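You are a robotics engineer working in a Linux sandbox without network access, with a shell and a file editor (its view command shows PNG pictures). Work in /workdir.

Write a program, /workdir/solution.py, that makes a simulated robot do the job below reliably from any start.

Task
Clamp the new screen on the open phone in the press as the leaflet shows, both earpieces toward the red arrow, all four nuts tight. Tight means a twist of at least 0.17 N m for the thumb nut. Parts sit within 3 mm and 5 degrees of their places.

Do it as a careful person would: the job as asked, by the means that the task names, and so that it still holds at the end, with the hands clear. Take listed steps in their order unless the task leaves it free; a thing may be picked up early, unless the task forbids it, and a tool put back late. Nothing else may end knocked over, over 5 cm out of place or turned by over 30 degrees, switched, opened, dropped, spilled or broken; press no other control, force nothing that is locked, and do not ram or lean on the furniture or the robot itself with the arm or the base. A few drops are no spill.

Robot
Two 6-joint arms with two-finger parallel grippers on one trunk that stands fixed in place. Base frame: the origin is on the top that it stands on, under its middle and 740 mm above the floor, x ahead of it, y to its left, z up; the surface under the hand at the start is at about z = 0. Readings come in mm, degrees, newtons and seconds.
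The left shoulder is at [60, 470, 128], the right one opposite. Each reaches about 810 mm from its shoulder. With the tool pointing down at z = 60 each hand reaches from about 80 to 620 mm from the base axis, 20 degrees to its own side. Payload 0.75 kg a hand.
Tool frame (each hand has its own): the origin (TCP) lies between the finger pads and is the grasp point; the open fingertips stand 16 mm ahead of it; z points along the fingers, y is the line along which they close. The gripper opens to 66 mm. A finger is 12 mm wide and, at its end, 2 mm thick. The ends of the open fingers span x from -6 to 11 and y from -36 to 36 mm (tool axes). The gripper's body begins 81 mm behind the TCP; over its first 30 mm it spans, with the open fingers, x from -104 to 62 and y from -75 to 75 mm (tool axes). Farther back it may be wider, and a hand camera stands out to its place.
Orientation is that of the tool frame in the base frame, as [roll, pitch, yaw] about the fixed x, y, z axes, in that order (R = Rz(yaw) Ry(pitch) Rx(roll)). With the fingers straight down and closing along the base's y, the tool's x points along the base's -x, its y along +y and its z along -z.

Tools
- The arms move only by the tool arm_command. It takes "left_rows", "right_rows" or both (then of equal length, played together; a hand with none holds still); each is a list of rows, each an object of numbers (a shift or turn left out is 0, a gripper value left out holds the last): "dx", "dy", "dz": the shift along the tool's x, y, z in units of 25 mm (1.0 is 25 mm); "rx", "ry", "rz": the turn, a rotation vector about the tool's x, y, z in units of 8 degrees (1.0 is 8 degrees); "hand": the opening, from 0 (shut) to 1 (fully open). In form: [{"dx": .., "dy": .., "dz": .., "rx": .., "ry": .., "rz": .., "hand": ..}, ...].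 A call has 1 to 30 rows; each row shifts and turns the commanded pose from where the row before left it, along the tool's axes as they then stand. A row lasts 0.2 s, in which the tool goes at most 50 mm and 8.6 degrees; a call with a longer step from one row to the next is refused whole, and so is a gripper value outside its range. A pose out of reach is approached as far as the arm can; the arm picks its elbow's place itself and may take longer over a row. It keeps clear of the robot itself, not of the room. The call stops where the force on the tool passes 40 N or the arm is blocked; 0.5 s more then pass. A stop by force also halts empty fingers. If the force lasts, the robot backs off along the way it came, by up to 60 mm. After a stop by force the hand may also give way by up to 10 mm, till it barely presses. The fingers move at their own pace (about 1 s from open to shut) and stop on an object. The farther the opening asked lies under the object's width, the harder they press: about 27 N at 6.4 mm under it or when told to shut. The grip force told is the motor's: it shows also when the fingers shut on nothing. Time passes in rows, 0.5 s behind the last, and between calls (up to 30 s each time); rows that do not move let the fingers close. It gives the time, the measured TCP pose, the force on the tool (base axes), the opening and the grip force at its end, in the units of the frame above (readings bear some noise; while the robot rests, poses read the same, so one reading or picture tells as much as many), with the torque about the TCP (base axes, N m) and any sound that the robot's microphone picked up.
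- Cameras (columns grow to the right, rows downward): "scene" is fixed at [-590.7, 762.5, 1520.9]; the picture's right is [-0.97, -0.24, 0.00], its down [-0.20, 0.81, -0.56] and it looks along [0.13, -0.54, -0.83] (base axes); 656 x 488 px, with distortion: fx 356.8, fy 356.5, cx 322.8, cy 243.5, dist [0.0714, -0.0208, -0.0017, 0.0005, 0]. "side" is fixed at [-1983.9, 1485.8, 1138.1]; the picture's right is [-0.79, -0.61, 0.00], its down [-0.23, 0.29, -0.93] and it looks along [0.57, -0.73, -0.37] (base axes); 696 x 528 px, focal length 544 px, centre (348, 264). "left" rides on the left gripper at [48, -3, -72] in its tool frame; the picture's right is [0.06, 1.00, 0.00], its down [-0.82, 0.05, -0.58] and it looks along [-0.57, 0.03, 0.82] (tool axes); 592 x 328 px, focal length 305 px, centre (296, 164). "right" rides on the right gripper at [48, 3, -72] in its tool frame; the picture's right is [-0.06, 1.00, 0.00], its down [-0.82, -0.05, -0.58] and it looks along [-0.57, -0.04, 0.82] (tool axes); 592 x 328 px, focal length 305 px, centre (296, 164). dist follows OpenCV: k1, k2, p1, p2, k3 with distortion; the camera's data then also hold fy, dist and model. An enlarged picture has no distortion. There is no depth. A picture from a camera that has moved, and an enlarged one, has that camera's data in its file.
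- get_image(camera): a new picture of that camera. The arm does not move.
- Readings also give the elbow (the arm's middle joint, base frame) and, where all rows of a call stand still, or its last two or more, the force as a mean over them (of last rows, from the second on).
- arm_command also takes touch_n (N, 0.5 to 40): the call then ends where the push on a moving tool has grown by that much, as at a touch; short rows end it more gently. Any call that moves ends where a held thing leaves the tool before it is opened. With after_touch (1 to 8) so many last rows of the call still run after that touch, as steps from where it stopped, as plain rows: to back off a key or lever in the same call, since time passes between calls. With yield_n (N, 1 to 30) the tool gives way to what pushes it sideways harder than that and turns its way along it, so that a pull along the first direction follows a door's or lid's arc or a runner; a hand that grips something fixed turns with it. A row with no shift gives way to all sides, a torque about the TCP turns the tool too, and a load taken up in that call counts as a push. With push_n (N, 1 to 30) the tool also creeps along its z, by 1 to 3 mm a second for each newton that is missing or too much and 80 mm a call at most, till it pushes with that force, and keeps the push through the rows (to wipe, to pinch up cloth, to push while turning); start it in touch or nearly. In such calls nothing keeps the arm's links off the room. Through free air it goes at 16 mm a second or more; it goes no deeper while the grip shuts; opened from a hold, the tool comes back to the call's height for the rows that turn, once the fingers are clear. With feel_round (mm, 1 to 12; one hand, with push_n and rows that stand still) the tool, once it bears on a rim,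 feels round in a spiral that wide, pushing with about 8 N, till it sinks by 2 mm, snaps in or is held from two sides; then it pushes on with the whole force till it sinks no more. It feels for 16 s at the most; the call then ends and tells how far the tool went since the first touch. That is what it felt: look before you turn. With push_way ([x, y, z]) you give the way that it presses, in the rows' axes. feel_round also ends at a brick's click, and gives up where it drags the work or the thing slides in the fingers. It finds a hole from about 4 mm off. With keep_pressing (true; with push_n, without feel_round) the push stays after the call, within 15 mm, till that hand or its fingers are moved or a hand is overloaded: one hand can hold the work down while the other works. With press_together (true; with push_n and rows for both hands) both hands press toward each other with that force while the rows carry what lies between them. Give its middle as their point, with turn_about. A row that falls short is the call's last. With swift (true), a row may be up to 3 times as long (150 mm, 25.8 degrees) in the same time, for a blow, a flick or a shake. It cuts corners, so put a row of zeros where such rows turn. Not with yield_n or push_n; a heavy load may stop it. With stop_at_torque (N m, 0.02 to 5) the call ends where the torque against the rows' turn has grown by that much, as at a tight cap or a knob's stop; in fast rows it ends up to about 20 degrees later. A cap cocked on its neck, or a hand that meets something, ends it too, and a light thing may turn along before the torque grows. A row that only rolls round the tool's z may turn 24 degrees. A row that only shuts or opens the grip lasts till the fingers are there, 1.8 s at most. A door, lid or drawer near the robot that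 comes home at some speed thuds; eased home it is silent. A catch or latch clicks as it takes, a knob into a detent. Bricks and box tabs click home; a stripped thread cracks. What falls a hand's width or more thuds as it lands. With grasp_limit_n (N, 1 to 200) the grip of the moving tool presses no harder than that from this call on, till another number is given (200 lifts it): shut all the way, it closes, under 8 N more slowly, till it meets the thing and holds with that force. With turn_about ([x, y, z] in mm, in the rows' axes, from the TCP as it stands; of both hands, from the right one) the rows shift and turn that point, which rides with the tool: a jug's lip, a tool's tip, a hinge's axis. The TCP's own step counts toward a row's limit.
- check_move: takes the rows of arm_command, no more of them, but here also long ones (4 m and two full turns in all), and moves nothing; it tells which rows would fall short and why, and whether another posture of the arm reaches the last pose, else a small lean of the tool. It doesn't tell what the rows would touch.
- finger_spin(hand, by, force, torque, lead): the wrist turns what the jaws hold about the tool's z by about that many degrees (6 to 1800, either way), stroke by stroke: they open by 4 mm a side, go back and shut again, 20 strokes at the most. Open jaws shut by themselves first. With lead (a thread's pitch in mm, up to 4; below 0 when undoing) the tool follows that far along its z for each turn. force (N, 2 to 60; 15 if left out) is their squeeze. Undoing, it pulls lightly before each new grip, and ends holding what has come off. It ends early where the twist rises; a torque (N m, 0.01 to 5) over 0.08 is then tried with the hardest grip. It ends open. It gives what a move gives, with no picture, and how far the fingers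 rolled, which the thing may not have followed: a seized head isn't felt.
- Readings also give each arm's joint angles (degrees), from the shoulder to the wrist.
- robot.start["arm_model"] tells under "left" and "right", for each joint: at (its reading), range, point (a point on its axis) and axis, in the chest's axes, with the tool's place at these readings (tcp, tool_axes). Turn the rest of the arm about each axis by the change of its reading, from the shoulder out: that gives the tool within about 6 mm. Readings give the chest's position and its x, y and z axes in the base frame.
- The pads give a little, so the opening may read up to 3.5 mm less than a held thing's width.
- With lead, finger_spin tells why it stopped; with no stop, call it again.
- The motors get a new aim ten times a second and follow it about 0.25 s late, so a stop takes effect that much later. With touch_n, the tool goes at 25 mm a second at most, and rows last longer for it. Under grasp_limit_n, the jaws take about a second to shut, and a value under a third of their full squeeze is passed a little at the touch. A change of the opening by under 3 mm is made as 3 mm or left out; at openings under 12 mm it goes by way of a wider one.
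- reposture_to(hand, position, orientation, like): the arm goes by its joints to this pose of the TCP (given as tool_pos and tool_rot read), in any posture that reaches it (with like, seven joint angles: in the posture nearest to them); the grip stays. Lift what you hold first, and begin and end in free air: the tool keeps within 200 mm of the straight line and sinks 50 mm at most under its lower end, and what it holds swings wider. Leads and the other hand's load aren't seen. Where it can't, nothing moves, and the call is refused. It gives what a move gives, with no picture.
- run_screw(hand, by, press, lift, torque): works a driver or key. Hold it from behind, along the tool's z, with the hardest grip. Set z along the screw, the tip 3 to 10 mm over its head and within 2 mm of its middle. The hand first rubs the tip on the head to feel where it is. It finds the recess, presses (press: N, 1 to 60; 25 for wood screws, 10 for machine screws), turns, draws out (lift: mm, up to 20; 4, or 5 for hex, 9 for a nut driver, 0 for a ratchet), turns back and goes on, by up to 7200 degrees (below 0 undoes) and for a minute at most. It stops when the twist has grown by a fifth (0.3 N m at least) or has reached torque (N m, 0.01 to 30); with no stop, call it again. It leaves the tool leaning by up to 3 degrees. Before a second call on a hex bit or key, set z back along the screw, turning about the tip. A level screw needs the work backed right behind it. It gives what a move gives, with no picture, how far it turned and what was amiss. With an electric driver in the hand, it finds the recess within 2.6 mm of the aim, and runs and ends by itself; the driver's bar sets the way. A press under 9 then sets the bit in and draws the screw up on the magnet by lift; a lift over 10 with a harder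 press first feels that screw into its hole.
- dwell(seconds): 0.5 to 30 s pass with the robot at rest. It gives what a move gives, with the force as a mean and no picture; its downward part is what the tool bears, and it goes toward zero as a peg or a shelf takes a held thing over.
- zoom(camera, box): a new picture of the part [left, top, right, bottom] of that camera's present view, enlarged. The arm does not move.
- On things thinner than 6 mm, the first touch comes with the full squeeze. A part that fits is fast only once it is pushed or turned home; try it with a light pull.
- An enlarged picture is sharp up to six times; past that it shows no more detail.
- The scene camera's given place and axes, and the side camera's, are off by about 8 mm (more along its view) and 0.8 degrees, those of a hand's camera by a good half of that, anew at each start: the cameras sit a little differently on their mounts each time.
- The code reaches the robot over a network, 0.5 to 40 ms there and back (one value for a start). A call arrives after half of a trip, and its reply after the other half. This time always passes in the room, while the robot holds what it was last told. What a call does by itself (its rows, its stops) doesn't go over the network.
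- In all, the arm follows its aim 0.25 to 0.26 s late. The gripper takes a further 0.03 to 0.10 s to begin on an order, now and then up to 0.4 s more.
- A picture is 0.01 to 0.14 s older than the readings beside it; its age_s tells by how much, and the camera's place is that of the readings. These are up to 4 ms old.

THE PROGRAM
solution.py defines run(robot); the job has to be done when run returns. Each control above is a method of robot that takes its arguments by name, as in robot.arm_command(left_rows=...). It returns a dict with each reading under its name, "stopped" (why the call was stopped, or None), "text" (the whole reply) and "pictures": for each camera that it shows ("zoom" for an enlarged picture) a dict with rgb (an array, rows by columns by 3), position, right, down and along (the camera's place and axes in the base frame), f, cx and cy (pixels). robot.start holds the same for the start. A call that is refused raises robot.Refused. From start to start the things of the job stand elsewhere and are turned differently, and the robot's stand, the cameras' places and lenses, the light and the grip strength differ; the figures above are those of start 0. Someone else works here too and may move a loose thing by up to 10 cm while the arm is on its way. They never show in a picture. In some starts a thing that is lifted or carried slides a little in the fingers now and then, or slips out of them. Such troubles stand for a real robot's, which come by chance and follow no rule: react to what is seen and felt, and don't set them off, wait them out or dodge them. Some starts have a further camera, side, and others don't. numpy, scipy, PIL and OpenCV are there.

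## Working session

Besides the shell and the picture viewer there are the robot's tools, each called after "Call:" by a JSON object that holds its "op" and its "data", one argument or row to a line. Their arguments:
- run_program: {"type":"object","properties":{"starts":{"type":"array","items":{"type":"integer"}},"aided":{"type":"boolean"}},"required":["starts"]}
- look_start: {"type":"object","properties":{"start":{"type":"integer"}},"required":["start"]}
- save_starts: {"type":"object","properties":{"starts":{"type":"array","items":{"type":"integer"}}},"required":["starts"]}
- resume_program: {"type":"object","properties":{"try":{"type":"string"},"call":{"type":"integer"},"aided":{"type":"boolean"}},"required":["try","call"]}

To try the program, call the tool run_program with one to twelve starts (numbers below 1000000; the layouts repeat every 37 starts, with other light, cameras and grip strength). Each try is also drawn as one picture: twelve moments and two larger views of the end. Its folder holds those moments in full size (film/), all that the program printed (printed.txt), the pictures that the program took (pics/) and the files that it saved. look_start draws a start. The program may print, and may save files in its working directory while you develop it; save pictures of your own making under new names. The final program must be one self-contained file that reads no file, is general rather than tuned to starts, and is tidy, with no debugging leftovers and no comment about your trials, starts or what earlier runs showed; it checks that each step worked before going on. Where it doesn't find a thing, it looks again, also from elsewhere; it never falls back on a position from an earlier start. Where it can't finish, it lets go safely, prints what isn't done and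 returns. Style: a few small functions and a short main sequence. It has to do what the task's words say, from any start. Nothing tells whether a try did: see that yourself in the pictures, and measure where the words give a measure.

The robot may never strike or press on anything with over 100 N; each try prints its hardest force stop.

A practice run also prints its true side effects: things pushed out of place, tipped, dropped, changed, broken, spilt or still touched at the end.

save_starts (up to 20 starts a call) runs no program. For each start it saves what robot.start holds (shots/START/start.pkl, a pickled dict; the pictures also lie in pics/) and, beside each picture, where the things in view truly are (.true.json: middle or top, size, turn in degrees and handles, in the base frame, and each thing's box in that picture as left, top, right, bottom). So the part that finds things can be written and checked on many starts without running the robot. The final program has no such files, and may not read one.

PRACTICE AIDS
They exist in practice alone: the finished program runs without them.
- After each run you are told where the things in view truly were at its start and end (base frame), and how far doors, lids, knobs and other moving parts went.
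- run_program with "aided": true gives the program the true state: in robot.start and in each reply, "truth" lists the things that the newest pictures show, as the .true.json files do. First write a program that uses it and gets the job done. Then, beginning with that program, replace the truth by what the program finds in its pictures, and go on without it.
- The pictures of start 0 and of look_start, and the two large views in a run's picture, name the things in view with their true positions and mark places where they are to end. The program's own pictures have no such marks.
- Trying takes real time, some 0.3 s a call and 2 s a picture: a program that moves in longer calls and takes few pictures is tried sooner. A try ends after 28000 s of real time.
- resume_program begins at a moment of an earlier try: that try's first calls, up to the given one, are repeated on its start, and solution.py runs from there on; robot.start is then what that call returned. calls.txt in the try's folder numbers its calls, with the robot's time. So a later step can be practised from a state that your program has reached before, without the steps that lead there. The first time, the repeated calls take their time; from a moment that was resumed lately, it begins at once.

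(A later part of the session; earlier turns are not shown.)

```bash
cd /workdir/dev; cat src/30_arm.py; cat src/70_handling.py
```

```text
# ---------------------------------------------------------------- moving an arm

DOWN = pose(turn=(0, 180, 0))
FULL_OPENING = 66
TRAVEL_ELBOW, WORK_ELBOW = 45, 35  # least bends: in a straighter arm, the joints' friction reads as a collision
DESCENT = np.array([1, 1, 1, 1, -1, 1])  # the side from which each joint runs up to an exact pose
RUN_UP = DESCENT * [.45, .6, .6, .6, .6, .8]
FINEST_SCALE = 4.5  # pixels per mm


def tool_pose(readings, side):
    turn = Rotation.from_euler('xyz', readings[side + '_tool_rot'], degrees=True)
    return pose(readings[side + '_tool_pos'], turn.as_rotvec(degrees=True))


def camera_pose(picture):
    turn = Rotation.from_matrix(np.transpose([picture['right'], picture['down'], picture['along']]))
    return pose(picture['position'], turn.as_rotvec(degrees=True))


def rows_through(frames):
    steps = [twist(inv(a) @ b) / [25, 25, 25, 8, 8, 8] for a, b in zip(frames, frames[1:])]
    return [dict(zip(('dx', 'dy', 'dz', 'rx', 'ry', 'rz'), step.tolist())) for step in steps]


class Arm:
    """One arm.  Poses are true ones; q (measured) and aim (commanded) are the motors' angles."""

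    def __init__(self, robot, side):
        start = robot.start
        self.robot, self.side = robot, side
        self.links = Linkage(start['arm_model'][side], np.array(start['chest position']))
        self.stated_mount = inv(tool_pose(start, side)) @ camera_pose(start['pictures'][side])
        self.mount, self.offsets, self.base = self.stated_mount, np.zeros(6), np.eye(4)
        self.read(start)
        self.aim = self.q
        self.bias = np.zeros(6)  # what the aim needs on top of sag and friction, as learned on the way
        self.shift = np.zeros(3)  # what the aim needs to bring a flat part between the pins, likewise
        self.verdicts = {}
        self.load = self.hold = None  # the thing in the hand, and its pose in the tool's frame

    def read(self, reply):
        self.reply = reply
        self.q = self.links.inverse(tool_pose(reply, self.side))
        self.opening = reply[self.side + '_opening']

    def heed(self, reply):
        """Take in the reply to a move; False if the move was cut short."""
        self.read(reply)
        if reply['stopped']:
            self.aim = self.q
            log('STOP', reply['stopped'][:90], self.tool[:3, 3], self.q.round(), reply['clock'])
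            if self.load and 'left the tool' in reply['stopped']:
                raise Trouble('the %s slipped out of the fingers' % self.load.kind.name)
        odd(self, reply)
        return not reply['stopped'] and 'short' not in reply['text']

    def tool_at(self, q):
        return self.base @ self.links.forward(q + self.offsets)

    def joints_for(self, tool):
        return self.links.inverse(inv(self.base) @ tool) - self.offsets

    @property
    def tool(self):
        return self.tool_at(self.q)

    def reaches(self, tool, elbow=TRAVEL_ELBOW):
        q = self.joints_for(tool)
        low, high = self.links.limits
        straight = np.minimum(q[..., 2], q[..., 2] + self.offsets[2]) < elbow
        past_trunk = (tool[..., 0, 3] < 125) & (tool[..., 1, 3] * np.sign(self.links.shoulder[1]) < -30)
        return ((q > low + 8) & (q < high - 8)).all(-1) & (q[..., 4] > 15) & (abs(q[..., 3]) < 80) & ~straight & ~past_trunk

    def keeps_clear(self, tool):
        """Whether the robot lets the hand come down to a pose, with some room to its own base."""
        inward = (self.links.shoulder - tool[:3, 3]) * [1, 1, 0]
        key = tuple((twist(tool) / 6).round())
        if norm(inward) < 230 and key not in self.verdicts:
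            goal = pose(4 * unit(inward)) @ tool
            aims = np.vstack([np.linspace(self.aim, self.joints_for(raised(goal, 40)), 5), self.joints_for(goal)])
            reply = self.robot.check_move(**{self.side + '_rows': rows_through(self.links.forward(aims))})
            self.verdicts[key] = not re.search(r'short: row (\d, )*[45]', reply['text'])
        return self.verdicts.get(key, True)

    def aim_for(self, q, way):
        """The aim that brings the joints to q against their sag and friction, going this way."""
        lever = (2 * self.links.upper * np.sin(np.radians(q[1] + self.links.crank))
                 + 1.3 * self.links.fore * np.sin(np.radians(q[1] + q[2])))
        sag = np.array([0, -.1 - .00175 * lever, -.28, 0, -.1, .1])
        play = np.array([.14, .62 + .00085 * abs(lever), .5, .17, .22, .25])
        return q + sag + way * play

    def jump(self, aim):
        """Set the aim outright.  Over a short way this lands more exactly than rows do."""
        goal = self.links.forward(aim)
        turn = Rotation.from_matrix(goal[:3, :3]).as_euler('xyz', degrees=True)
        try:
            reply = self.robot.reposture_to(hand=self.side, position=goal[:3, 3].tolist(), orientation=turn.tolist(),
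                                            like=list(self.reply[self.side + '_joint angles']))
        except self.robot.Refused as e:
            log('JUMP REFUSED', e)
            reply = self.robot.arm_command(**{self.side + '_rows': self.rows([aim])[:30]})
        self.aim = aim
        self.heed(reply)

    def sync(self):
        """Stay, and make the aim known again after a call that moved it."""
        self.aim = self.q
        self.jump(self.aim_for(self.q, 0))

    def rows(self, aims):
        """The rows that lead through these aims."""
        fine = [self.aim]
        for aim in aims:
            step = twist(inv(self.links.forward(fine[-1])) @ self.links.forward(aim))
            fine += list(np.linspace(fine[-1], aim, 2 + int(max(norm(step[:3]) / 46, norm(step[3:]) / 8.2)))[1:])
        self.aim = fine[-1]
        return rows_through(self.links.forward(np.array(fine)))

    def play(self, rows, **limits):
        """False if the robot stopped on the way."""
        for first in range(0, len(rows), 30):
            if not self.heed(self.robot.arm_command(**{self.side + '_rows': rows[first:first + 30]}, **limits)):
                if not self.reply['stopped']: log('SHORT', tail(self.reply))
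                self.sync()
                return False
        return True

    def roll(self, degrees, **limits):
        """Turn the last joint alone; False if the robot stopped on the way."""
        count = 1 + int(abs(degrees) / 23.9)
        self.aim = self.aim + degrees * np.eye(6)[5]
        return self.play([dict(rz=float(degrees) / count / 8)] * count, **limits)

    def follow(self, path, opening=None):
        """Take the joints through a list of angles; False if the robot stopped on the way."""
        aims, before, way = [], self.q, np.zeros(6)
        for q in path:
            way = np.where(abs(q - before) > .04, np.sign(q - before), way)
            aims.append(self.aim_for(q, way))
            before = q
        rows = self.rows(aims)
        if opening is not None:
            rows[0]['hand'] = min(opening / FULL_OPENING, 1)
        return self.play(rows)

    def rest(self):
        """Let the arm come to rest where it is, with no joint on the point of slipping."""
        self.follow([self.q])

    def set_fingers(self, opening):
        self.rest()
        self.play([dict(hand=min(opening / FULL_OPENING, 1))])

    def leaned(self, tool, elbow=TRAVEL_ELBOW):
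        """The pose, leaned outward as far as the arm needs to reach it."""
        axis = np.cross(unit((tool[:3, 3] - self.links.shoulder) * [1, 1, 0]), UP)
        options = np.array([pose(turn=axis * lean) @ tool for lean in range(31)])
        options[:, :3, 3] = tool[:3, 3]
        return options[self.reaches(options, elbow).argmax()]

    def course(self, start, goal, pace=40):
        """The joints' angles from pose to pose, by pace mm a row, never lower than the straight way."""
        first, last = self.joints_for(start), self.joints_for(goal)
        count = 1 + int(max(norm(goal[:3, 3] - start[:3, 3]) / pace, abs(last - first).max() / 16))
        frames = self.tool_at(np.linspace(first, last, count + 1)[1:])
        line = np.linspace(start[:3, 3], goal[:3, 3], count + 1)[1:]
        if apart(start, goal) < 80:
            frames[:, :3, 3] = line
        else:
            frames[:, 2, 3] = np.maximum(frames[:, 2, 3], line[:, 2])
        return list(self.joints_for(frames))

    def glide(self, goal, pace=40, opening=None):
        return self.follow(self.course(self.tool, goal, pace), opening)

    def rise(self, height, pace=3):
        return self.glide(raised(self.tool, height), pace)

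    def step(self, tool):
        """Make one exact move down to a pose; returns how far each joint is from there."""
        q = self.joints_for(tool)
        way = np.sign(q - self.q) * (abs(q - self.q) > .05)
        self.jump(self.aim_for(q, way) + self.bias * (way == DESCENT))
        self.read(self.robot.dwell(seconds=.5))
        return q - self.q

    def learn(self, lag):
        self.bias = np.clip(self.bias + lag, -.7, .7)

    def hover(self, goal, within, point=np.zeros(3)):
        """Come down on a pose in free air, until a point of the tool meets its place."""
        for attempt in range(7):
            self.jump(self.aim_for(self.joints_for(goal) - RUN_UP, -DESCENT))
            lag = self.step(goal)
            miss = apply(goal, point) - apply(self.tool, point)
            log('   hover', miss, 'lag', lag, 'bias', self.bias)
            if norm(miss[:2]) < within * (1 + attempt / 5) and abs(miss[2]) < 1.2:
                return
            self.learn(lag * (.5 if attempt else .9))
        if norm(miss[:2]) > 3 or abs(miss[2]) > 7:
            raise Trouble('the %s hand does not get to its place' % self.side)

    def sink(self, goal, stride=7):
        """Go straight down to a pose in steps; False if something is in the way."""
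        height = self.tool[2, 3] - goal[2, 3]
        for left in np.linspace(height, 0, 2 + int(abs(height) / stride))[1:]:
            lag = self.step(raised(goal, left))
            short = self.tool[2, 3] - goal[2, 3] - left
            log('   sink', round(left, 1), (raised(goal, left) - self.tool)[:3, 3], self.reply[self.side + '_contact_force'])
            if short > 5:
                return False
            if short < 2.2:
                self.learn(lag * [0, .3, .3, 0, .3, 0])
        if short > 2.2:
            self.step(raised(goal, -2.5))
        return self.tool[2, 3] - goal[2, 3] < 2.2

    def picture(self):
        self.rest()
        return View(self, self.robot.get_image(camera=self.side)['pictures'][self.side])

    def close_up(self, points):
        """An enlarged picture that shows these points."""
        self.rest()
        whole = View(self, self.robot.start['pictures'][self.side])
        pixels = np.clip(whole.project(points), 0, whole.size)
        half = whole.size / 2 * np.clip((np.ptp(pixels, axis=0) / whole.size).max(), 1 / 4, 1)
        middle = np.clip((pixels.min(0) + pixels.max(0)) / 2, half, whole.size - half)
        box = [int(round(edge)) for edge in np.r_[middle - half, middle + half]]
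        picture = self.robot.zoom(camera=self.side, box=box)['pictures']['zoom']
        return View(self, picture, FINEST_SCALE * norm(points.mean(0) - whole.pose[:3, 3]) / picture['f'])


# ---------------------------------------------------------------- taking things up and setting them down

PADS = flat(PAD_MIDDLE, 0, 10)  # a held thing pivots about this point of the tool
NUDGES = [(0, 0), (0, 0), (.8, 0), (-.8, 0), (0, .8), (0, -.8), (1.2, 1.2), (-1.2, -1.2)]


def refit(bench, thing, views, shift, tilt, others=()):
    """Correct a thing's pose by these views; False if they do not show it there.  others: further guesses."""
    doubt = (shift, shift, shift, tilt, tilt, 10 if thing.kind is NUT else tilt)
    fit = examine(bench, thing, [thing.pose, *others], views, doubt)
    log('  refit', thing.kind.name, twist(inv(thing.pose) @ fit.pose).round(1), 'z', fit.pose[2, 3].round(1), 'lean', round(lean_of(fit.pose)), round(fit.match, 2), round(fit.worst, 2), int(fit.count))
    DATA.append(('refit', thing.kind.name, thing.pose, fit.pose, doubt, [pack(view) for view in views], names(views[0].blockers), fit.merit))
    rivals = [other for other in bench.things if other is not thing]
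    least = .37 if thing.kind is NUT and apart(fit.pose, bench.press) < 140 else .55  # little contrast against the press
    if fit.merit > least and fit.worst > least - .13 and not overlaps(Thing(thing.kind, fit.pose), rivals, 4):
        thing.pose = fit.pose
    return thing.pose is fit.pose


def identify(bench, thing, view):
    """Find out just how a thing lies that is known only roughly; False if it is not there."""
    kind, middle = thing.kind, pose(thing.middle)
    if kind is not NUT:
        return refit(bench, thing, [view], 4, 3) or refit(bench, thing, [view], 6, 10)
    flipped = middle @ kind.lying(180)
    if refit(bench, thing, [view], 3.5, 3, [middle @ kind.lying(), flipped]) and thing_matches(thing, view):
        return True
    return refit(bench, thing, [view], 4, 12, [raised(middle, 4) @ kind.lying(roll, yaw)
                                               for roll in (30, 60, 90, 120, 150) for yaw in range(0, 360, 30)])


def thing_matches(thing, view):
    return Fit(thing.kind.shape, thing.pose, [view], [.1] * 6, [2], False).match > .78


def look_over(bench, arm, thing, tool):
    """Look closely at a thing and its neighbours, from near a pose of the tool; returns the view."""
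    vantages = bench.vantages(arm, thing.middle)
    if not len(vantages):
        raise Trouble('the %s cannot be looked at' % thing.kind.name)
    nearness = abs(arm.joints_for(vantages) - arm.joints_for(tool)) @ [1, 1, 1, 1, 1, .5]
    for vantage_point in vantages[np.argsort(nearness)[[0, min(5, len(vantages) - 1)]]]:
        view = view_from(bench, arm, vantage_point, thing)
        if identify(bench, thing, view):
            for other in bench.things:
                if other is not thing and not other.seated and other.kind is NUT and thing.distance(other.middle) < 35:
                    identify(bench, other, view)
            if thing.kind is NUT and 45 < lean_of(thing.pose) < 135:
                find_collar(bench, arm, thing, view, vantages)
            return view
    bench.ghosts.append(thing)
    raise Trouble('the %s is not where it was' % thing.kind.name)


def view_from(bench, arm, tool, thing):
    bench.travel(arm, tool, FULL_OPENING)
    return arm.close_up(thing.points(30))


def find_collar(bench, arm, nut, view, vantages):
    """Settle which end of a nut on its side has the collar, by looking at it from both ends."""
    sides = ((vantages @ arm.mount)[:, :3, 3] - nut.middle) @ nut.pose[:3, 2]
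    views = [view_from(bench, arm, vantages[index], nut) for index in (sides.argmin(), sides.argmax())]
    refit(bench, nut, views + [view], 2, 4, [nut.pose @ pose((0, 0, -NUT_HEAD_HEIGHT), (180, 0, 0))])


def check_grip(arm, kind):
    if not -4.5 < arm.opening - kind.size[1] < 2.5:
        raise Trouble('the fingers do not hold the %s' % kind.name)


def refit_hold(bench, arm, slide):
    """Correct where the load sits in the fingers, in which it may have slid that far; returns how far it has pivoted."""
    kind, shape = arm.load.kind, arm.load.kind.shape
    check_grip(arm, kind)
    if kind in (BED, PAD):
        shape = slab_shape(RED if kind is BED else GREEN, arm.opening + .4)
    held = Thing(kind, arm.tool @ arm.hold)
    view = arm.close_up(held.points(6))
    block([view], held, bench.obstacles(), 20)
    for wide in (1, 3):
        doubt = np.array([slide * wide, .6, 1.5 * wide, 1, 5 * wide, 8 if kind is NUT else 1.5])
        fit = Fit(placed(shape, inv(PADS) @ arm.hold), view.tool @ PADS, [view], doubt)
        change = inv(view.tool @ PADS) @ fit.pose
        log('  hold', twist(change).round(1), round(fit.match, 2), int(fit.count), 'opening', arm.opening)
        DATA.append(('hold', kind.name, held.pose, fit.pose @ inv(PADS) @ arm.hold, None, [pack(view)], names(view.blockers), fit.merit))
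        if fit.match > .55 + .05 * wide and fit.count > 13:
            arm.hold = PADS @ change @ inv(PADS) @ arm.hold
            return twist(change)[4]
    return 0


def pick_up(bench, thing, move, view):
    arm, kind = move.arm, thing.kind
    bench.travel(arm, arm.leaned(raised(thing.pose @ move.grip, 32)), move.opening)
    near = arm.close_up(thing.points(8))
    if not (refit(bench, thing, [view, near], 1.5, 1.5) or refit(bench, thing, [near], 1.5, 1)):
        raise Trouble('the %s is no longer where it was' % kind.name)
    tool = thing.pose @ move.grip
    arm.hover(raised(tool, min(thing.points()[:, 2].max() - apply(tool, TIP * UP)[2] + 4, 24)), .9)
    if not arm.sink(tool, 9):
        raise Trouble('the fingers do not get down beside the %s' % kind.name)
    arm.set_fingers(0)
    log('  shut', arm.opening, arm.tool[:3, 3] - tool[:3, 3], arm.reply[arm.side + '_finger_force'])
    check_grip(arm, kind)
    slip = twist(inv(arm.tool) @ tool) * [1, 0, 1, 0, 1, 0]
    arm.load, arm.hold = thing, pose(slip[:3], slip[3:]) @ inv(move.grip)
    arm.rise(15)


def lower_into(bench, arm, target, gates=()):
    """Bring the load down to its place.  gates: how high above that its underside enters something narrow."""
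    kind, top, between_pins = arm.load.kind, max([*gates, 2]), len(gates) > 1
    foot = -kind.size[2] * UP
    bench.travel(arm, arm.leaned(raised(target @ inv(arm.hold), top + 13)))
    for nudge in NUDGES:
        refit_hold(bench, arm, 2.5)
        goal = pose(arm.shift * between_pins + [*nudge, 0]) @ target @ inv(arm.hold)
        if not arm.reaches(goal, WORK_ELBOW - 8):
            break
        arm.hover(raised(goal, top + 3.5), .45 if gates else 1.5, apply(arm.hold, foot))
        for gate in gates:
            sunk, pivot = arm.sink(raised(goal, max(gate - 5, 0))), refit_hold(bench, arm, .8)
            log('  gate', gate, sunk, apply(inv(target) @ arm.tool @ arm.hold, foot) - foot, arm.shift)
            if not sunk or abs(pivot) > 3:
                break
        else:
            arm.sink(raised(goal, -2))
            if arm.tool[2, 3] < goal[2, 3] + 3.5 or not gates:
                return
        if between_pins and abs(pivot) > 3 and gate != top:
            arm.shift = arm.shift - np.sign(pivot) * .7 * unit(arm.tool[:3, 0] * [1, 1, 0])
        arm.rise(goal[2, 3] + top + 9 - arm.tool[2, 3])
    raise Trouble('the %s does not go into its place' % kind.name)


def set_down(bench, arm, target):
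    """Bring the load down to where it can wait, which for an upright pin is a hole."""
    lower_into(bench, arm, target, [PIN_DEPTH] if arm.load.kind is PIN and lean_of(target) < 15 else [])


def let_go(arm):
    """Open the fingers and draw the hand clear."""
    if arm.load:
        arm.load.pose, arm.load = arm.tool @ arm.hold, None
    arm.set_fingers(arm.opening + 10)
    arm.glide(arm.leaned(raised(arm.tool, 14), WORK_ELBOW), 3)
    arm.glide(arm.leaned(raised(arm.tool, 38)), 15, FULL_OPENING)


def put_aside(bench, thing, goal=None):
    """Move a thing to a free place, from where it is easy to take to its goal; False if it cannot be gripped."""
    if goal is None:
        goal = next((stud for stud in bench.studs if thing.kind is NUT and bench.vacant(stud)), bench.press)
    move = bench.plan_aside(thing, bench.arms, goal)
    if not move:
        return False
    log('ASIDE', thing.kind.name, move.arm.side, thing.middle.round(), round(lean_of(thing.pose)), move.arm.reply['clock'])
    view = look_over(bench, move.arm, thing, thing.pose @ move.grip)
    move = bench.plan_aside(thing, [move.arm], goal)
    if move and not riders(bench, thing):
        log('  grip', twist(move.grip @ DOWN).round(), move.opening, 'to', twist(move.target).round())
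        pick_up(bench, thing, move, view)
        set_down(bench, move.arm, move.target)
        let_go(move.arm)
    return True


def push_out(bench, thing):
    """Push a thing that the fingers cannot get round out into the open; False if they find no room for that."""
    arm = bench.nearest(thing.pose)
    push = bench.plan_push(thing, arm)
    if push:
        look_over(bench, arm, thing, push[0])
        push = bench.plan_push(thing, arm)
    if not push:
        return False
    tool, shift = push
    log('PUSH', thing.kind.name, thing.middle.round(), twist(tool @ DOWN).round(), shift.round(), arm.reply['clock'])
    bench.travel(arm, raised(tool, 32), 0)
    arm.hover(raised(tool, 16), 1.5)
    if arm.sink(tool, 9):
        arm.glide(pose(shift) @ tool, 4)
    let_go(arm)
    take_stock(bench, look_around(bench))
    return True


def neighbours(bench, thing, within):
    """The loose things near a thing, nearest first."""
    gaps = {other: thing.distance(other.points()).min() for other in bench.things
            if other is not thing and not other.seated}
    return sorted((other for other in gaps if gaps[other] < within), key=gaps.get)


def riders(bench, thing):
    """The things that lie on a thing or lean on it."""
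    return [other for other in neighbours(bench, thing, 3.5) if apply(inv(thing.pose), other.middle)[2] > 1 and other.middle[2] > thing.middle[2] + 3]
```

```bash
cd /workdir; ls runs/029_start35 | head -30; grep -v -E "FORCE|TEXT" runs/029_start35/out.txt | grep -n -E "TROUBLE|PICK|rooms|DONE|LEAF|leaf" | head -60; echo; grep -v -E "FORCE|TEXT" runs/029_start36/out.txt | grep -n -E "TROUBLE|PICK|rooms|DONE|LEAF|leaf" | head -70
```

```text
calls.txt
film
film.png
log.pkl
out.txt
pics
printed.txt
solution.py
11:  fixture leaflet [  53. -167.  -12.    0.   -0. -180.] 0.61
96:PICK guide pin left 123.3
119:DONE guide pin 259.6
138:PICK guide pin left 264.8
160:DONE guide pin 352.6
161:PICK guide pin right 309.6
184:DONE guide pin 403.8
185:PICK guide pin right 403.8
208:DONE guide pin 450.0
209:PICK bed left 358.7
237:DONE bed 507.2
238:PICK phone left 507.2
248:TROUBLE the phone slipped out of the fingers 526.5
286:PICK phone left 596.3
314:DONE phone 658.4
315:PICK screen left 658.4
340:DONE screen 704.6
341:PICK pad left 704.6
365:DONE pad 747.7
375:   rooms [15.47] 1
380:PICK pressure plate right 793.0
381:   rooms [20] 1
390:   rooms [20] 1
409:DONE pressure plate 854.9
410:PICK clamp bar right 854.9
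411:   rooms [16.11] 1
416:TROUBLE the right arm was stopped on its way 864.0
444:PICK clamp bar right 907.4
446:TROUBLE the right arm was stopped on its way 944.4
474:PICK clamp bar right 987.0
479:TROUBLE the right arm was stopped on its way 1026.8
507:PICK clamp bar right 1070.1
509:TROUBLE the right arm was stopped on its way 1107.2
537:PICK clamp bar right 1149.9
539:TROUBLE the right arm was stopped on its way 1186.6
567:PICK clamp bar right 1229.2
569:TROUBLE the right arm was stopped on its way 1265.9
589:PICK clamp bar right 1308.5
594:TROUBLE the right arm was stopped on its way 1347.0
622:PICK clamp bar right 1390.2
627:TROUBLE the right arm was stopped on its way 1429.7

11:  fixture leaflet [  -1. -172.  -12.   -0.   -0.  180.] 0.63
83:PICK guide pin right 148.7
106:DONE guide pin 210.8
107:PICK guide pin right 210.8
132:DONE guide pin 261.2
133:PICK guide pin right 261.2
158:DONE guide pin 312.4
159:PICK guide pin right 312.4
180:DONE guide pin 355.1
192:PICK bed left 401.9
202:   rooms [20] 1
222:DONE bed 469.0
223:PICK phone left 469.0
251:DONE phone 521.3
265:TROUBLE the fingers do not hold the pressure plate 560.0
294:PICK screen left 631.8
320:DONE screen 686.5
321:PICK pad left 686.5
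347:DONE pad 737.1
348:PICK pressure plate right 605.6
349:   rooms [4.01] 4
359:   rooms [-17.43] 4
375:DONE pressure plate 799.0
376:PICK clamp bar right 799.0
377:   rooms [4.69] 4
381:   rooms [2.1] 4
383:TROUBLE the right arm was stopped on its way 820.9
403:PICK clamp bar right 864.1
404:   rooms [12.27] 4
408:   rooms [1.77] 4
410:TROUBLE the right arm was stopped on its way 913.8
430:PICK clamp bar right 957.1
431:   rooms [12.81] 4
435:   rooms [2.76] 4
437:TROUBLE the right arm was stopped on its way 1007.0
457:PICK clamp bar right 1050.3
458:   rooms [12.49] 4
462:   rooms [2.16] 4
464:TROUBLE the right arm was stopped on its way 1099.8
484:PICK clamp bar right 1143.3
485:   rooms [12.45] 4
489:   rooms [2.15] 4
491:TROUBLE the right arm was stopped on its way 1192.3
511:PICK clamp bar right 1235.5
512:   rooms [12.46] 4
516:   rooms [3.42] 4
518:TROUBLE the right arm was stopped on its way 1285.4
538:PICK clamp bar right 1328.8
539:   rooms [12.37] 4
543:   rooms [2.08] 4
545:TROUBLE the right arm was stopped on its way 1378.2
565:PICK clamp bar right 1421.7
566:   rooms [12.46] 4
570:   rooms [0.75] 4
572:TROUBLE the right arm was stopped on its way 1471.2
```

```bash
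cd /workdir; grep -v -E "FORCE|TEXT" runs/029_start35/out.txt | sed -n '1,40p;405,450p' | cut -c1-220; echo; grep -v -E "FORCE|TEXT" runs/029_start36/out.txt | sed -n '1,30p;345,412p' | cut -c1-220; grep -i -E "leaflet" runs/029_start35/printed.txt runs/029_start36/printed.txt | head
```

```text
VARIANT 1
sightings [9, 9] [True, True]
calibration [ 4.81 10.18 -0.11 -0.37  0.19  0.22  0.56  0.14  0.97 -3.46  0.79 -3.18 -0.25  0.12 -0.28  0.03  0.46  0.66  0.05 -0.27 -0.55  0.1  -0.    1.19 -0.49 -0.09  7.39  1.    3.04  0.2   0.88 -0.25 -0.04 -0.47 -0.
 -0.13] cost 27.027162200944893 157
sightings [9, 9] [True, True]
calibration [-0.06  0.03  0.01 -0.37  0.23  0.22  0.56  0.13  0.98 -3.43  0.79 -3.19 -0.25  0.11 -0.29  0.04  0.44  0.74  0.08 -0.26 -0.55  0.12 -0.01  1.19 -0.48 -0.11  7.41  0.99  3.04  0.21  0.88 -0.24 -0.04 -0.44 -0.
 -0.13] cost 26.65864170269909 157
sightings [9, 9] [True, True]
calibration [ 0.    0.    0.   -0.37  0.23  0.22  0.56  0.13  0.98 -3.43  0.79 -3.19 -0.25  0.11 -0.29  0.04  0.44  0.74  0.08 -0.26 -0.55  0.12 -0.01  1.19 -0.48 -0.11  7.41  0.99  3.04  0.21  0.88 -0.24 -0.04 -0.44 -0.
 -0.13] cost 26.66531878390923 157
  fixture leaflet [  53. -167.  -12.    0.   -0. -180.] 0.61
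  fixture tray [255. -40. -13.  -0.   0.  -0.] 0.58
  fixture rack [-225. -110.   -5.   -0.   -0.    0.] 0.92
   candidate guide pin [ 348. -124.   48.] 0 1.63 0.75 False
   candidate guide pin [ 348. -200.   48.] 0 1.59 0.75 False
   candidate guide pin [ 348. -162.   48.] 0 1.56 0.75 False
   candidate guide pin [ 347. -238.   48.] 0 1.51 0.75 False
   candidate guide pin [205. 111.  50.] 0 0.95 0.75 False
   candidate guide pin [233. -25.  50.] 0 0.92 0.75 False
   candidate guide pin [234. 112.  50.] 0 0.89 0.75 False
   candidate guide pin [204. -25.  50.] 0 0.85 0.75 False
   candidate guide pin [ 309. -125.   47.] 0 0.85 0.75 False
   candidate guide pin [ 311. -162.   48.] 0 0.84 0.75 False
   candidate guide pin [ 307. -199.   48.] 0 0.79 0.75 False
   candidate guide pin [ 308. -239.   48.] 0 0.76 0.75 False
   candidate bed [262. 377.  22.] 0 1.67 0.82 False
   candidate bed [304. 375.  22.] 0 0.91 0.58 True
   candidate bed [216. 373.  22.] 0 0.83 0.55 True
   candidate bed [ 315. -196.   22.] 0 0.83 0.47 False
   candidate bed [202. 242.  21.] 0 0.77 0.49 False
   candidate bed [202. 268.  22.] 0 0.69 0.48 False
   candidate phone [181. 264.  22.] 0 1.65 0.77 False
   candidate phone [259. 264.  18.] 0 1.19 0.6 False
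   candidate phone [259. 294.  19.] 0 0.88 0.44 False
   candidate phone [227. 232.  21.] 0 0.59 0.35 True
   candidate phone [211. 232.  22.] 0 0.57 0.36 False
   candidate phone [178. 345.  22.] 0 0.51 0.33 False
   candidate screen [259. 264.  17.] 0 1.9 0.91 False
   candidate screen [259. 264.  17.] 0 1.89 0.9 True
   candidate screen [259. 264.  17.] 0 1.81 0.82 True
  gate 5.399999999999999 True [-0.07 -0.27  1.17] [0. 0. 0.]
   sink 0.0 [-0.48 -0.3  -1.88] [-3.6, -13.1, 1.7]
  refit pressure plate [-0.8  0.4 -2.1 -0.   0.8  0.3] z 50.5 lean 1 0.96 0.96 68
  sits pressure plate [-0.8  0.4 -2.1 -0.   0.8  0.3]
DONE pressure plate 854.9
PICK clamp bar right 854.9
   rooms [16.11] 1
  refit clamp bar [-1.1  0.2  0.1  0.3  0.1 -0.1] z 10.4 lean 0 0.98 0.98 130
  sits clamp bar [-300.4  216.2  -52.2    0.3    0.1   -4.6]
  grip [ -1.   0.   8.   0.  -0. 180.] 29.6 [30. 41. 67. -1. 71. 33.] [72. 33. 72. -0. 75. 71.]
STOP stopped in row 1 (right hand): the force on the tool passed its limit at 45 N (the reading [ 483.4  -203.84  125.39] [32. 31. 65.  0. 84. 34.] 863.3
TROUBLE the right arm was stopped on its way 864.0
   candidate clamp bar [ 298. -343.    9.] 0 1.47 0.55 False
   candidate clamp bar [ 517. -211.   11.] 0 1.18 0.55 False
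   candidate thumb nut [ 171. -242.   15.] 0 1.51 0.55 False
   candidate thumb nut [ 268. -119.   14.] 0 1.51 0.55 False
   candidate thumb nut [ 357. -321.   13.] 0 1.49 0.55 False
   candidate thumb nut [110. -50.  14.] 0 1.46 0.55 False
   candidate guide pin [204. 112.  50.] 0 1.59 0.75 True
   candidate guide pin [234. 111.  50.] 0 1.59 0.75 True
   candidate guide pin [233. -23.  50.] 0 1.58 0.75 True
   candidate guide pin [204. -23.  50.] 0 1.44 0.75 True
   candidate guide pin [ 347. -163.   48.] 0 1.02 0.75 False
   candidate guide pin [ 348. -124.   48.] 0 1.0 0.75 False
   candidate guide pin [ 347. -200.   48.] 0 0.99 0.75 False
   candidate guide pin [ 351. -241.   49.] 0 0.95 0.75 False
   candidate guide pin [ 309. -124.   48.] 0 0.88 0.75 False
   candidate guide pin [ 311. -163.   48.] 0 0.78 0.75 False
   candidate guide pin [ 311. -201.   48.] 0 0.78 0.75 False
   candidate guide pin [ 307. -241.   48.] 0 0.77 0.75 False
   candidate clamp bar [ 517. -211.   10.] 0 1.63 0.9 False
   candidate clamp bar [ 517. -211.   10.] 0 1.63 0.9 True
   candidate clamp bar [ 356. -155.   24.] 0 0.74 0.37 False
   candidate clamp bar [ 356. -208.   24.] 0 0.69 0.37 False
   candidate clamp bar [353. 356.  24.] 0 0.61 0.35 False
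   candidate clamp bar [352. 235.  24.] 0 0.59 0.35 False
   candidate clamp bar [355. 265.  24.] 0 0.52 0.37 False
   candidate clamp bar [169. 262.  24.] 0 0.5 0.35 False
STOCK [(' bar', 298, -343, 4, 0), (' nut', 171, -242, 8, 0), (' nut', 268, -119, 7, 0), (' nut', 357, -321, 6, 0), (' nut', 110, -50, 7, 0), (' bar', 517, -211, 5, 0)] missing []
PICK clamp bar right 907.4
STOP stopped in row 9 (right hand): the force on the tool passed its limit at 40 N (the reading [ 484.71 -215.55  118.08] [31. 29. 69. -0. 82. 31.] 943.7
TROUBLE the right arm was stopped on its way 944.4
   candidate clamp bar [ 298. -342.   11.] 0 1.51 0.55 False
   candidate clamp bar [ 517. -210.   11.] 0 1.17 0.55 False
   candidate thumb nut [ 171. -241.   15.] 0 1.52 0.55 False
   candidate thumb nut [ 268. -119.   15.] 0 1.51 0.55 False

VARIANT 2
sightings [9, 9] [True, True]
calibration [-24.22 -10.52   1.53  -1.21   0.01   0.11   2.     2.58  -3.31   0.4   -1.32   6.98  -0.2    0.32   0.66   0.04  -1.87   0.17   0.21   0.04   0.51  -0.42  -0.19  -2.66   0.57   1.84   1.17  -1.56   8.09   0.
   0.22  -0.01   1.9   -0.38  -0.07   0.44] cost 28.109736879952692 157
sightings [9, 9] [True, True]
calibration [-0.05  0.02  0.02 -1.2   0.04  0.1   2.    2.57 -3.33  0.42 -1.31  6.96 -0.19  0.32  0.66  0.02 -1.93  0.19  0.23  0.05  0.5  -0.42 -0.18 -2.67  0.57  1.82  1.17 -1.56  8.08  0.22 -0.32  0.22 -0.02  1.93 -0.
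  0.44] cost 28.081212603924193 157
sightings [9, 9] [True, True]
calibration [ 0.    0.   -0.   -1.2   0.04  0.1   2.    2.57 -3.33  0.42 -1.31  6.96 -0.19  0.32  0.66  0.02 -1.93  0.19  0.23  0.05  0.5  -0.42 -0.18 -2.67  0.57  1.82  1.17 -1.56  8.08  0.22 -0.32  0.22 -0.02  1.93 -0.
  0.44] cost 28.071092662773466 157
  fixture leaflet [  -1. -172.  -12.   -0.   -0.  180.] 0.63
  fixture tray [255. -39. -13.   0.  -0.   0.] 0.6
  fixture rack [-226. -109.   -5.    0.    0.   -0.] 0.95
   candidate guide pin [ 290. -340.   48.] 0 1.54 0.75 False
   candidate guide pin [ 291. -226.   47.] 0 1.45 0.75 False
   candidate guide pin [ 290. -264.   48.] 0 1.41 0.75 False
   candidate guide pin [ 291. -303.   48.] 0 1.34 0.75 False
   candidate guide pin [150.  11.  50.] 0 0.95 0.75 False
   candidate guide pin [ 148. -121.   51.] 0 0.91 0.75 False
   candidate guide pin [ 177. -125.   50.] 0 0.82 0.75 False
   candidate guide pin [ 254. -224.   48.] 0 0.81 0.75 False
   candidate guide pin [178.  10.  50.] 0 0.8 0.75 False
   candidate guide pin [ 251. -341.   48.] 0 0.79 0.75 False
   candidate guide pin [ 254. -263.   48.] 0 0.78 0.75 False
   candidate guide pin [ 254. -300.   48.] 0 0.78 0.75 False
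   candidate bed [206. 273.  22.] 0 1.79 0.85 False
   candidate bed [168. 273.  22.] 0 1.22 0.63 True
   candidate bed [252. 272.  22.] 0 1.05 0.58 True
   candidate bed [ 261. -295.   22.] 0 0.82 0.47 False
   candidate bed [149. 148.  22.] 0 0.74 0.5 False
  refit pad [-1.2  0.2  0.3  0.  -0.1 -0.2] z 44.9 lean 0 1.0 1.0 75
  sits pad [-1.2  0.2  0.3  0.  -0.1 -0.2]
DONE pad 737.1
PICK pressure plate right 605.6
   rooms [4.01] 4
  refit pressure plate [ 1.4 -0.8 -0.1  0.8 -0.4 -2.1] z 7.3 lean 1 1.0 1.0 100
  sits pressure plate [-79.7 262.  -45.3   1.   -0.2  39.8]
  grip [ 1.  0. 11.  0. -0.  0.] 66 [116.  15. 112.  -1.  49. -12.] [ 77.  20.  95.  -2.  62. -10.]
  refit pressure plate [ 0.   0.  -0.1 -0.3 -0.1  0. ] z 7.2 lean 1 0.96 0.9 171
   hover [-0.17  0.88  1.25] lag [ 0.   -0.07 -0.19 -0.09  0.14  0.  ] bias [0. 0. 0. 0. 0. 0.]
   hover [-0.34 -0.11  0.3 ] lag [-0.06 -0.01 -0.06  0.26  0.1  -0.18] bias [ 0.   -0.06 -0.17 -0.08  0.12  0.  ]
   sink 5.0 [-0.41  0.25  0.64] [-1.9, 1.9, 4.8]
   sink 0.0 [-0.38 -0.19  0.97] [-1.0, 0.7, 5.5]
  shut 57.4 [ 0.7   0.38 -0.98] 26.4
   rooms [-17.43] 4
  hold [ 1.2 -0.1  2.2  0.1  0.4  0. ] 0.97 58 opening 57.4
   hover [-0.17  0.68  1.57] lag [ 0.12 -0.16 -0.08 -0.16 -0.   -0.  ] bias [ 0.   -0.11 -0.22 -0.08  0.2   0.  ]
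   hover [ 0.21 -0.13 -0.45] lag [-0.14  0.03  0.05  0.23 -0.05 -0.31] bias [ 0.11 -0.25 -0.29 -0.22  0.2   0.  ]
   sink 4.5 [-0.43  0.16 -0.17] [0.3, 2.3, 4.8]
   sink 0.0 [0.17 0.63 0.68] [-0.2, 2.1, 4.0]
  hold [ 0.2 -0.  -0.1 -0.  -0.1 -0. ] 0.9 55 opening 57.4
  gate 25.799999999999997 True [-0.97 -0.16 20.06] [0. 0. 0.]
   sink 13.1 [-0.59  0.35  0.29] [-1.1, 0.9, 3.6]
   sink 6.5 [-0.33  0.24 -0.35] [1.0, 2.7, 4.7]
   sink 0.0 [-0.67  0.74  0.22] [0.0, -0.5, 4.7]
  hold [-0.4  0.1 -0.1  0.1  0.4  0.1] 0.85 52 opening 57.4
  gate 5.399999999999999 True [-0.53 -0.69  0.37] [0. 0. 0.]
   sink 0.0 [-0.52 -0.24 -1.36] [-0.3, -1.7, 4.9]
  refit pressure plate [ 1.1 -0.7 -1.8 -0.1 -0.9 -0.1] z 50.8 lean 1 0.93 0.93 67
  sits pressure plate [ 1.1 -0.7 -1.8 -0.1 -0.9 -0.1]
DONE pressure plate 799.0
PICK clamp bar right 799.0
   rooms [4.69] 4
  refit clamp bar [-1.   0.2 -1.7 -1.  -0.3 -0.1] z 9.1 lean 1 0.98 0.98 130
  sits clamp bar [-277.   252.4  -53.5   -1.2    0.1  -23.4]
  grip [-10.   0.  10. -50.   0. 173.] 29.6 [10. 36. 82. 15. 86. 31.] [61. 23. 95. 26. 78. 54.]
   rooms [2.1] 4
STOP stopped in row 6 (right hand): the force on the tool passed its limit at 44 N (the reading [ 438.95 -349.24  123.83] [11. 18. 88. 15. 85. 68.] 820.2
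TROUBLE the right arm was stopped on its way 820.9
   candidate clamp bar [ 438. -349.   10.] 1 1.52 0.55 False
   candidate clamp bar [235. -10.   9.] 0 1.51 0.55 False
   candidate thumb nut [ 185. -224.   15.] 0 1.51 0.55 False
   candidate thumb nut [ 142. -315.   15.] 0 1.51 0.55 False
   candidate thumb nut [  90. -331.   15.] 0 1.51 0.55 False
   candidate thumb nut [  47. -174.   13.] 0 1.31 0.55 False
   candidate guide pin [ 177. -125.   50.] 0 1.6 0.75 True
   candidate guide pin [ 148. -125.   50.] 0 1.58 0.75 True
   candidate guide pin [149.  11.  50.] 0 1.42 0.75 True
   candidate guide pin [ 291. -227.   48.] 0 1.02 0.75 False
   candidate guide pin [ 290. -339.   48.] 0 0.97 0.75 False
   candidate guide pin [ 291. -265.   48.] 0 0.92 0.75 False
   candidate guide pin [ 291. -303.   48.] 0 0.88 0.75 False
   candidate guide pin [ 250. -339.   48.] 0 0.78 0.75 False
   candidate guide pin [ 247. -226.   48.] 0 0.77 0.75 False
   candidate guide pin [ 248. -264.   48.] 0 0.77 0.75 False
   candidate guide pin [ 247. -302.   48.] 0 0.77 0.75 False
   candidate guide pin [178.  10.  49.] 0 0.75 0.75 True
STOCK [(' bar', 438, -349, 5, 1), (' bar', 235, -10, 4, 0), (' nut', 185, -224, 8, 0), (' nut', 142, -315, 8, 0), (' nut', 90, -331, 8, 0), (' nut', 47, -174, 6, 0)] missing []
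PICK clamp bar right 864.1
   rooms [12.27] 4
  refit clamp bar [-0.8  0.5 -1.  -0.1 -0.6 -0. ] z 9.3 lean 1 0.97 0.97 128
  sits clamp bar [-276.9  252.4  -53.3   -1.3   -0.3  -23.4]
  grip [-10.   0.  10. -50.   0. 173.] 29.6 [10. 37. 82. 15. 86. 31.] [61. 23. 95. 26. 78. 54.]
   rooms [1.77] 4
STOP stopped in row 6 (right hand): the force on the tool passed its limit at 53 N (the reading [ 438.19 -348.06  122.54] [11. 19. 88. 15. 85. 68.] 913.0
TROUBLE the right arm was stopped on its way 913.8
   candidate clamp bar [236. -10.   9.] 0 1.5 0.55 False
   candidate clamp bar [ 438. -350.   10.] 1 1.49 0.55 False
```

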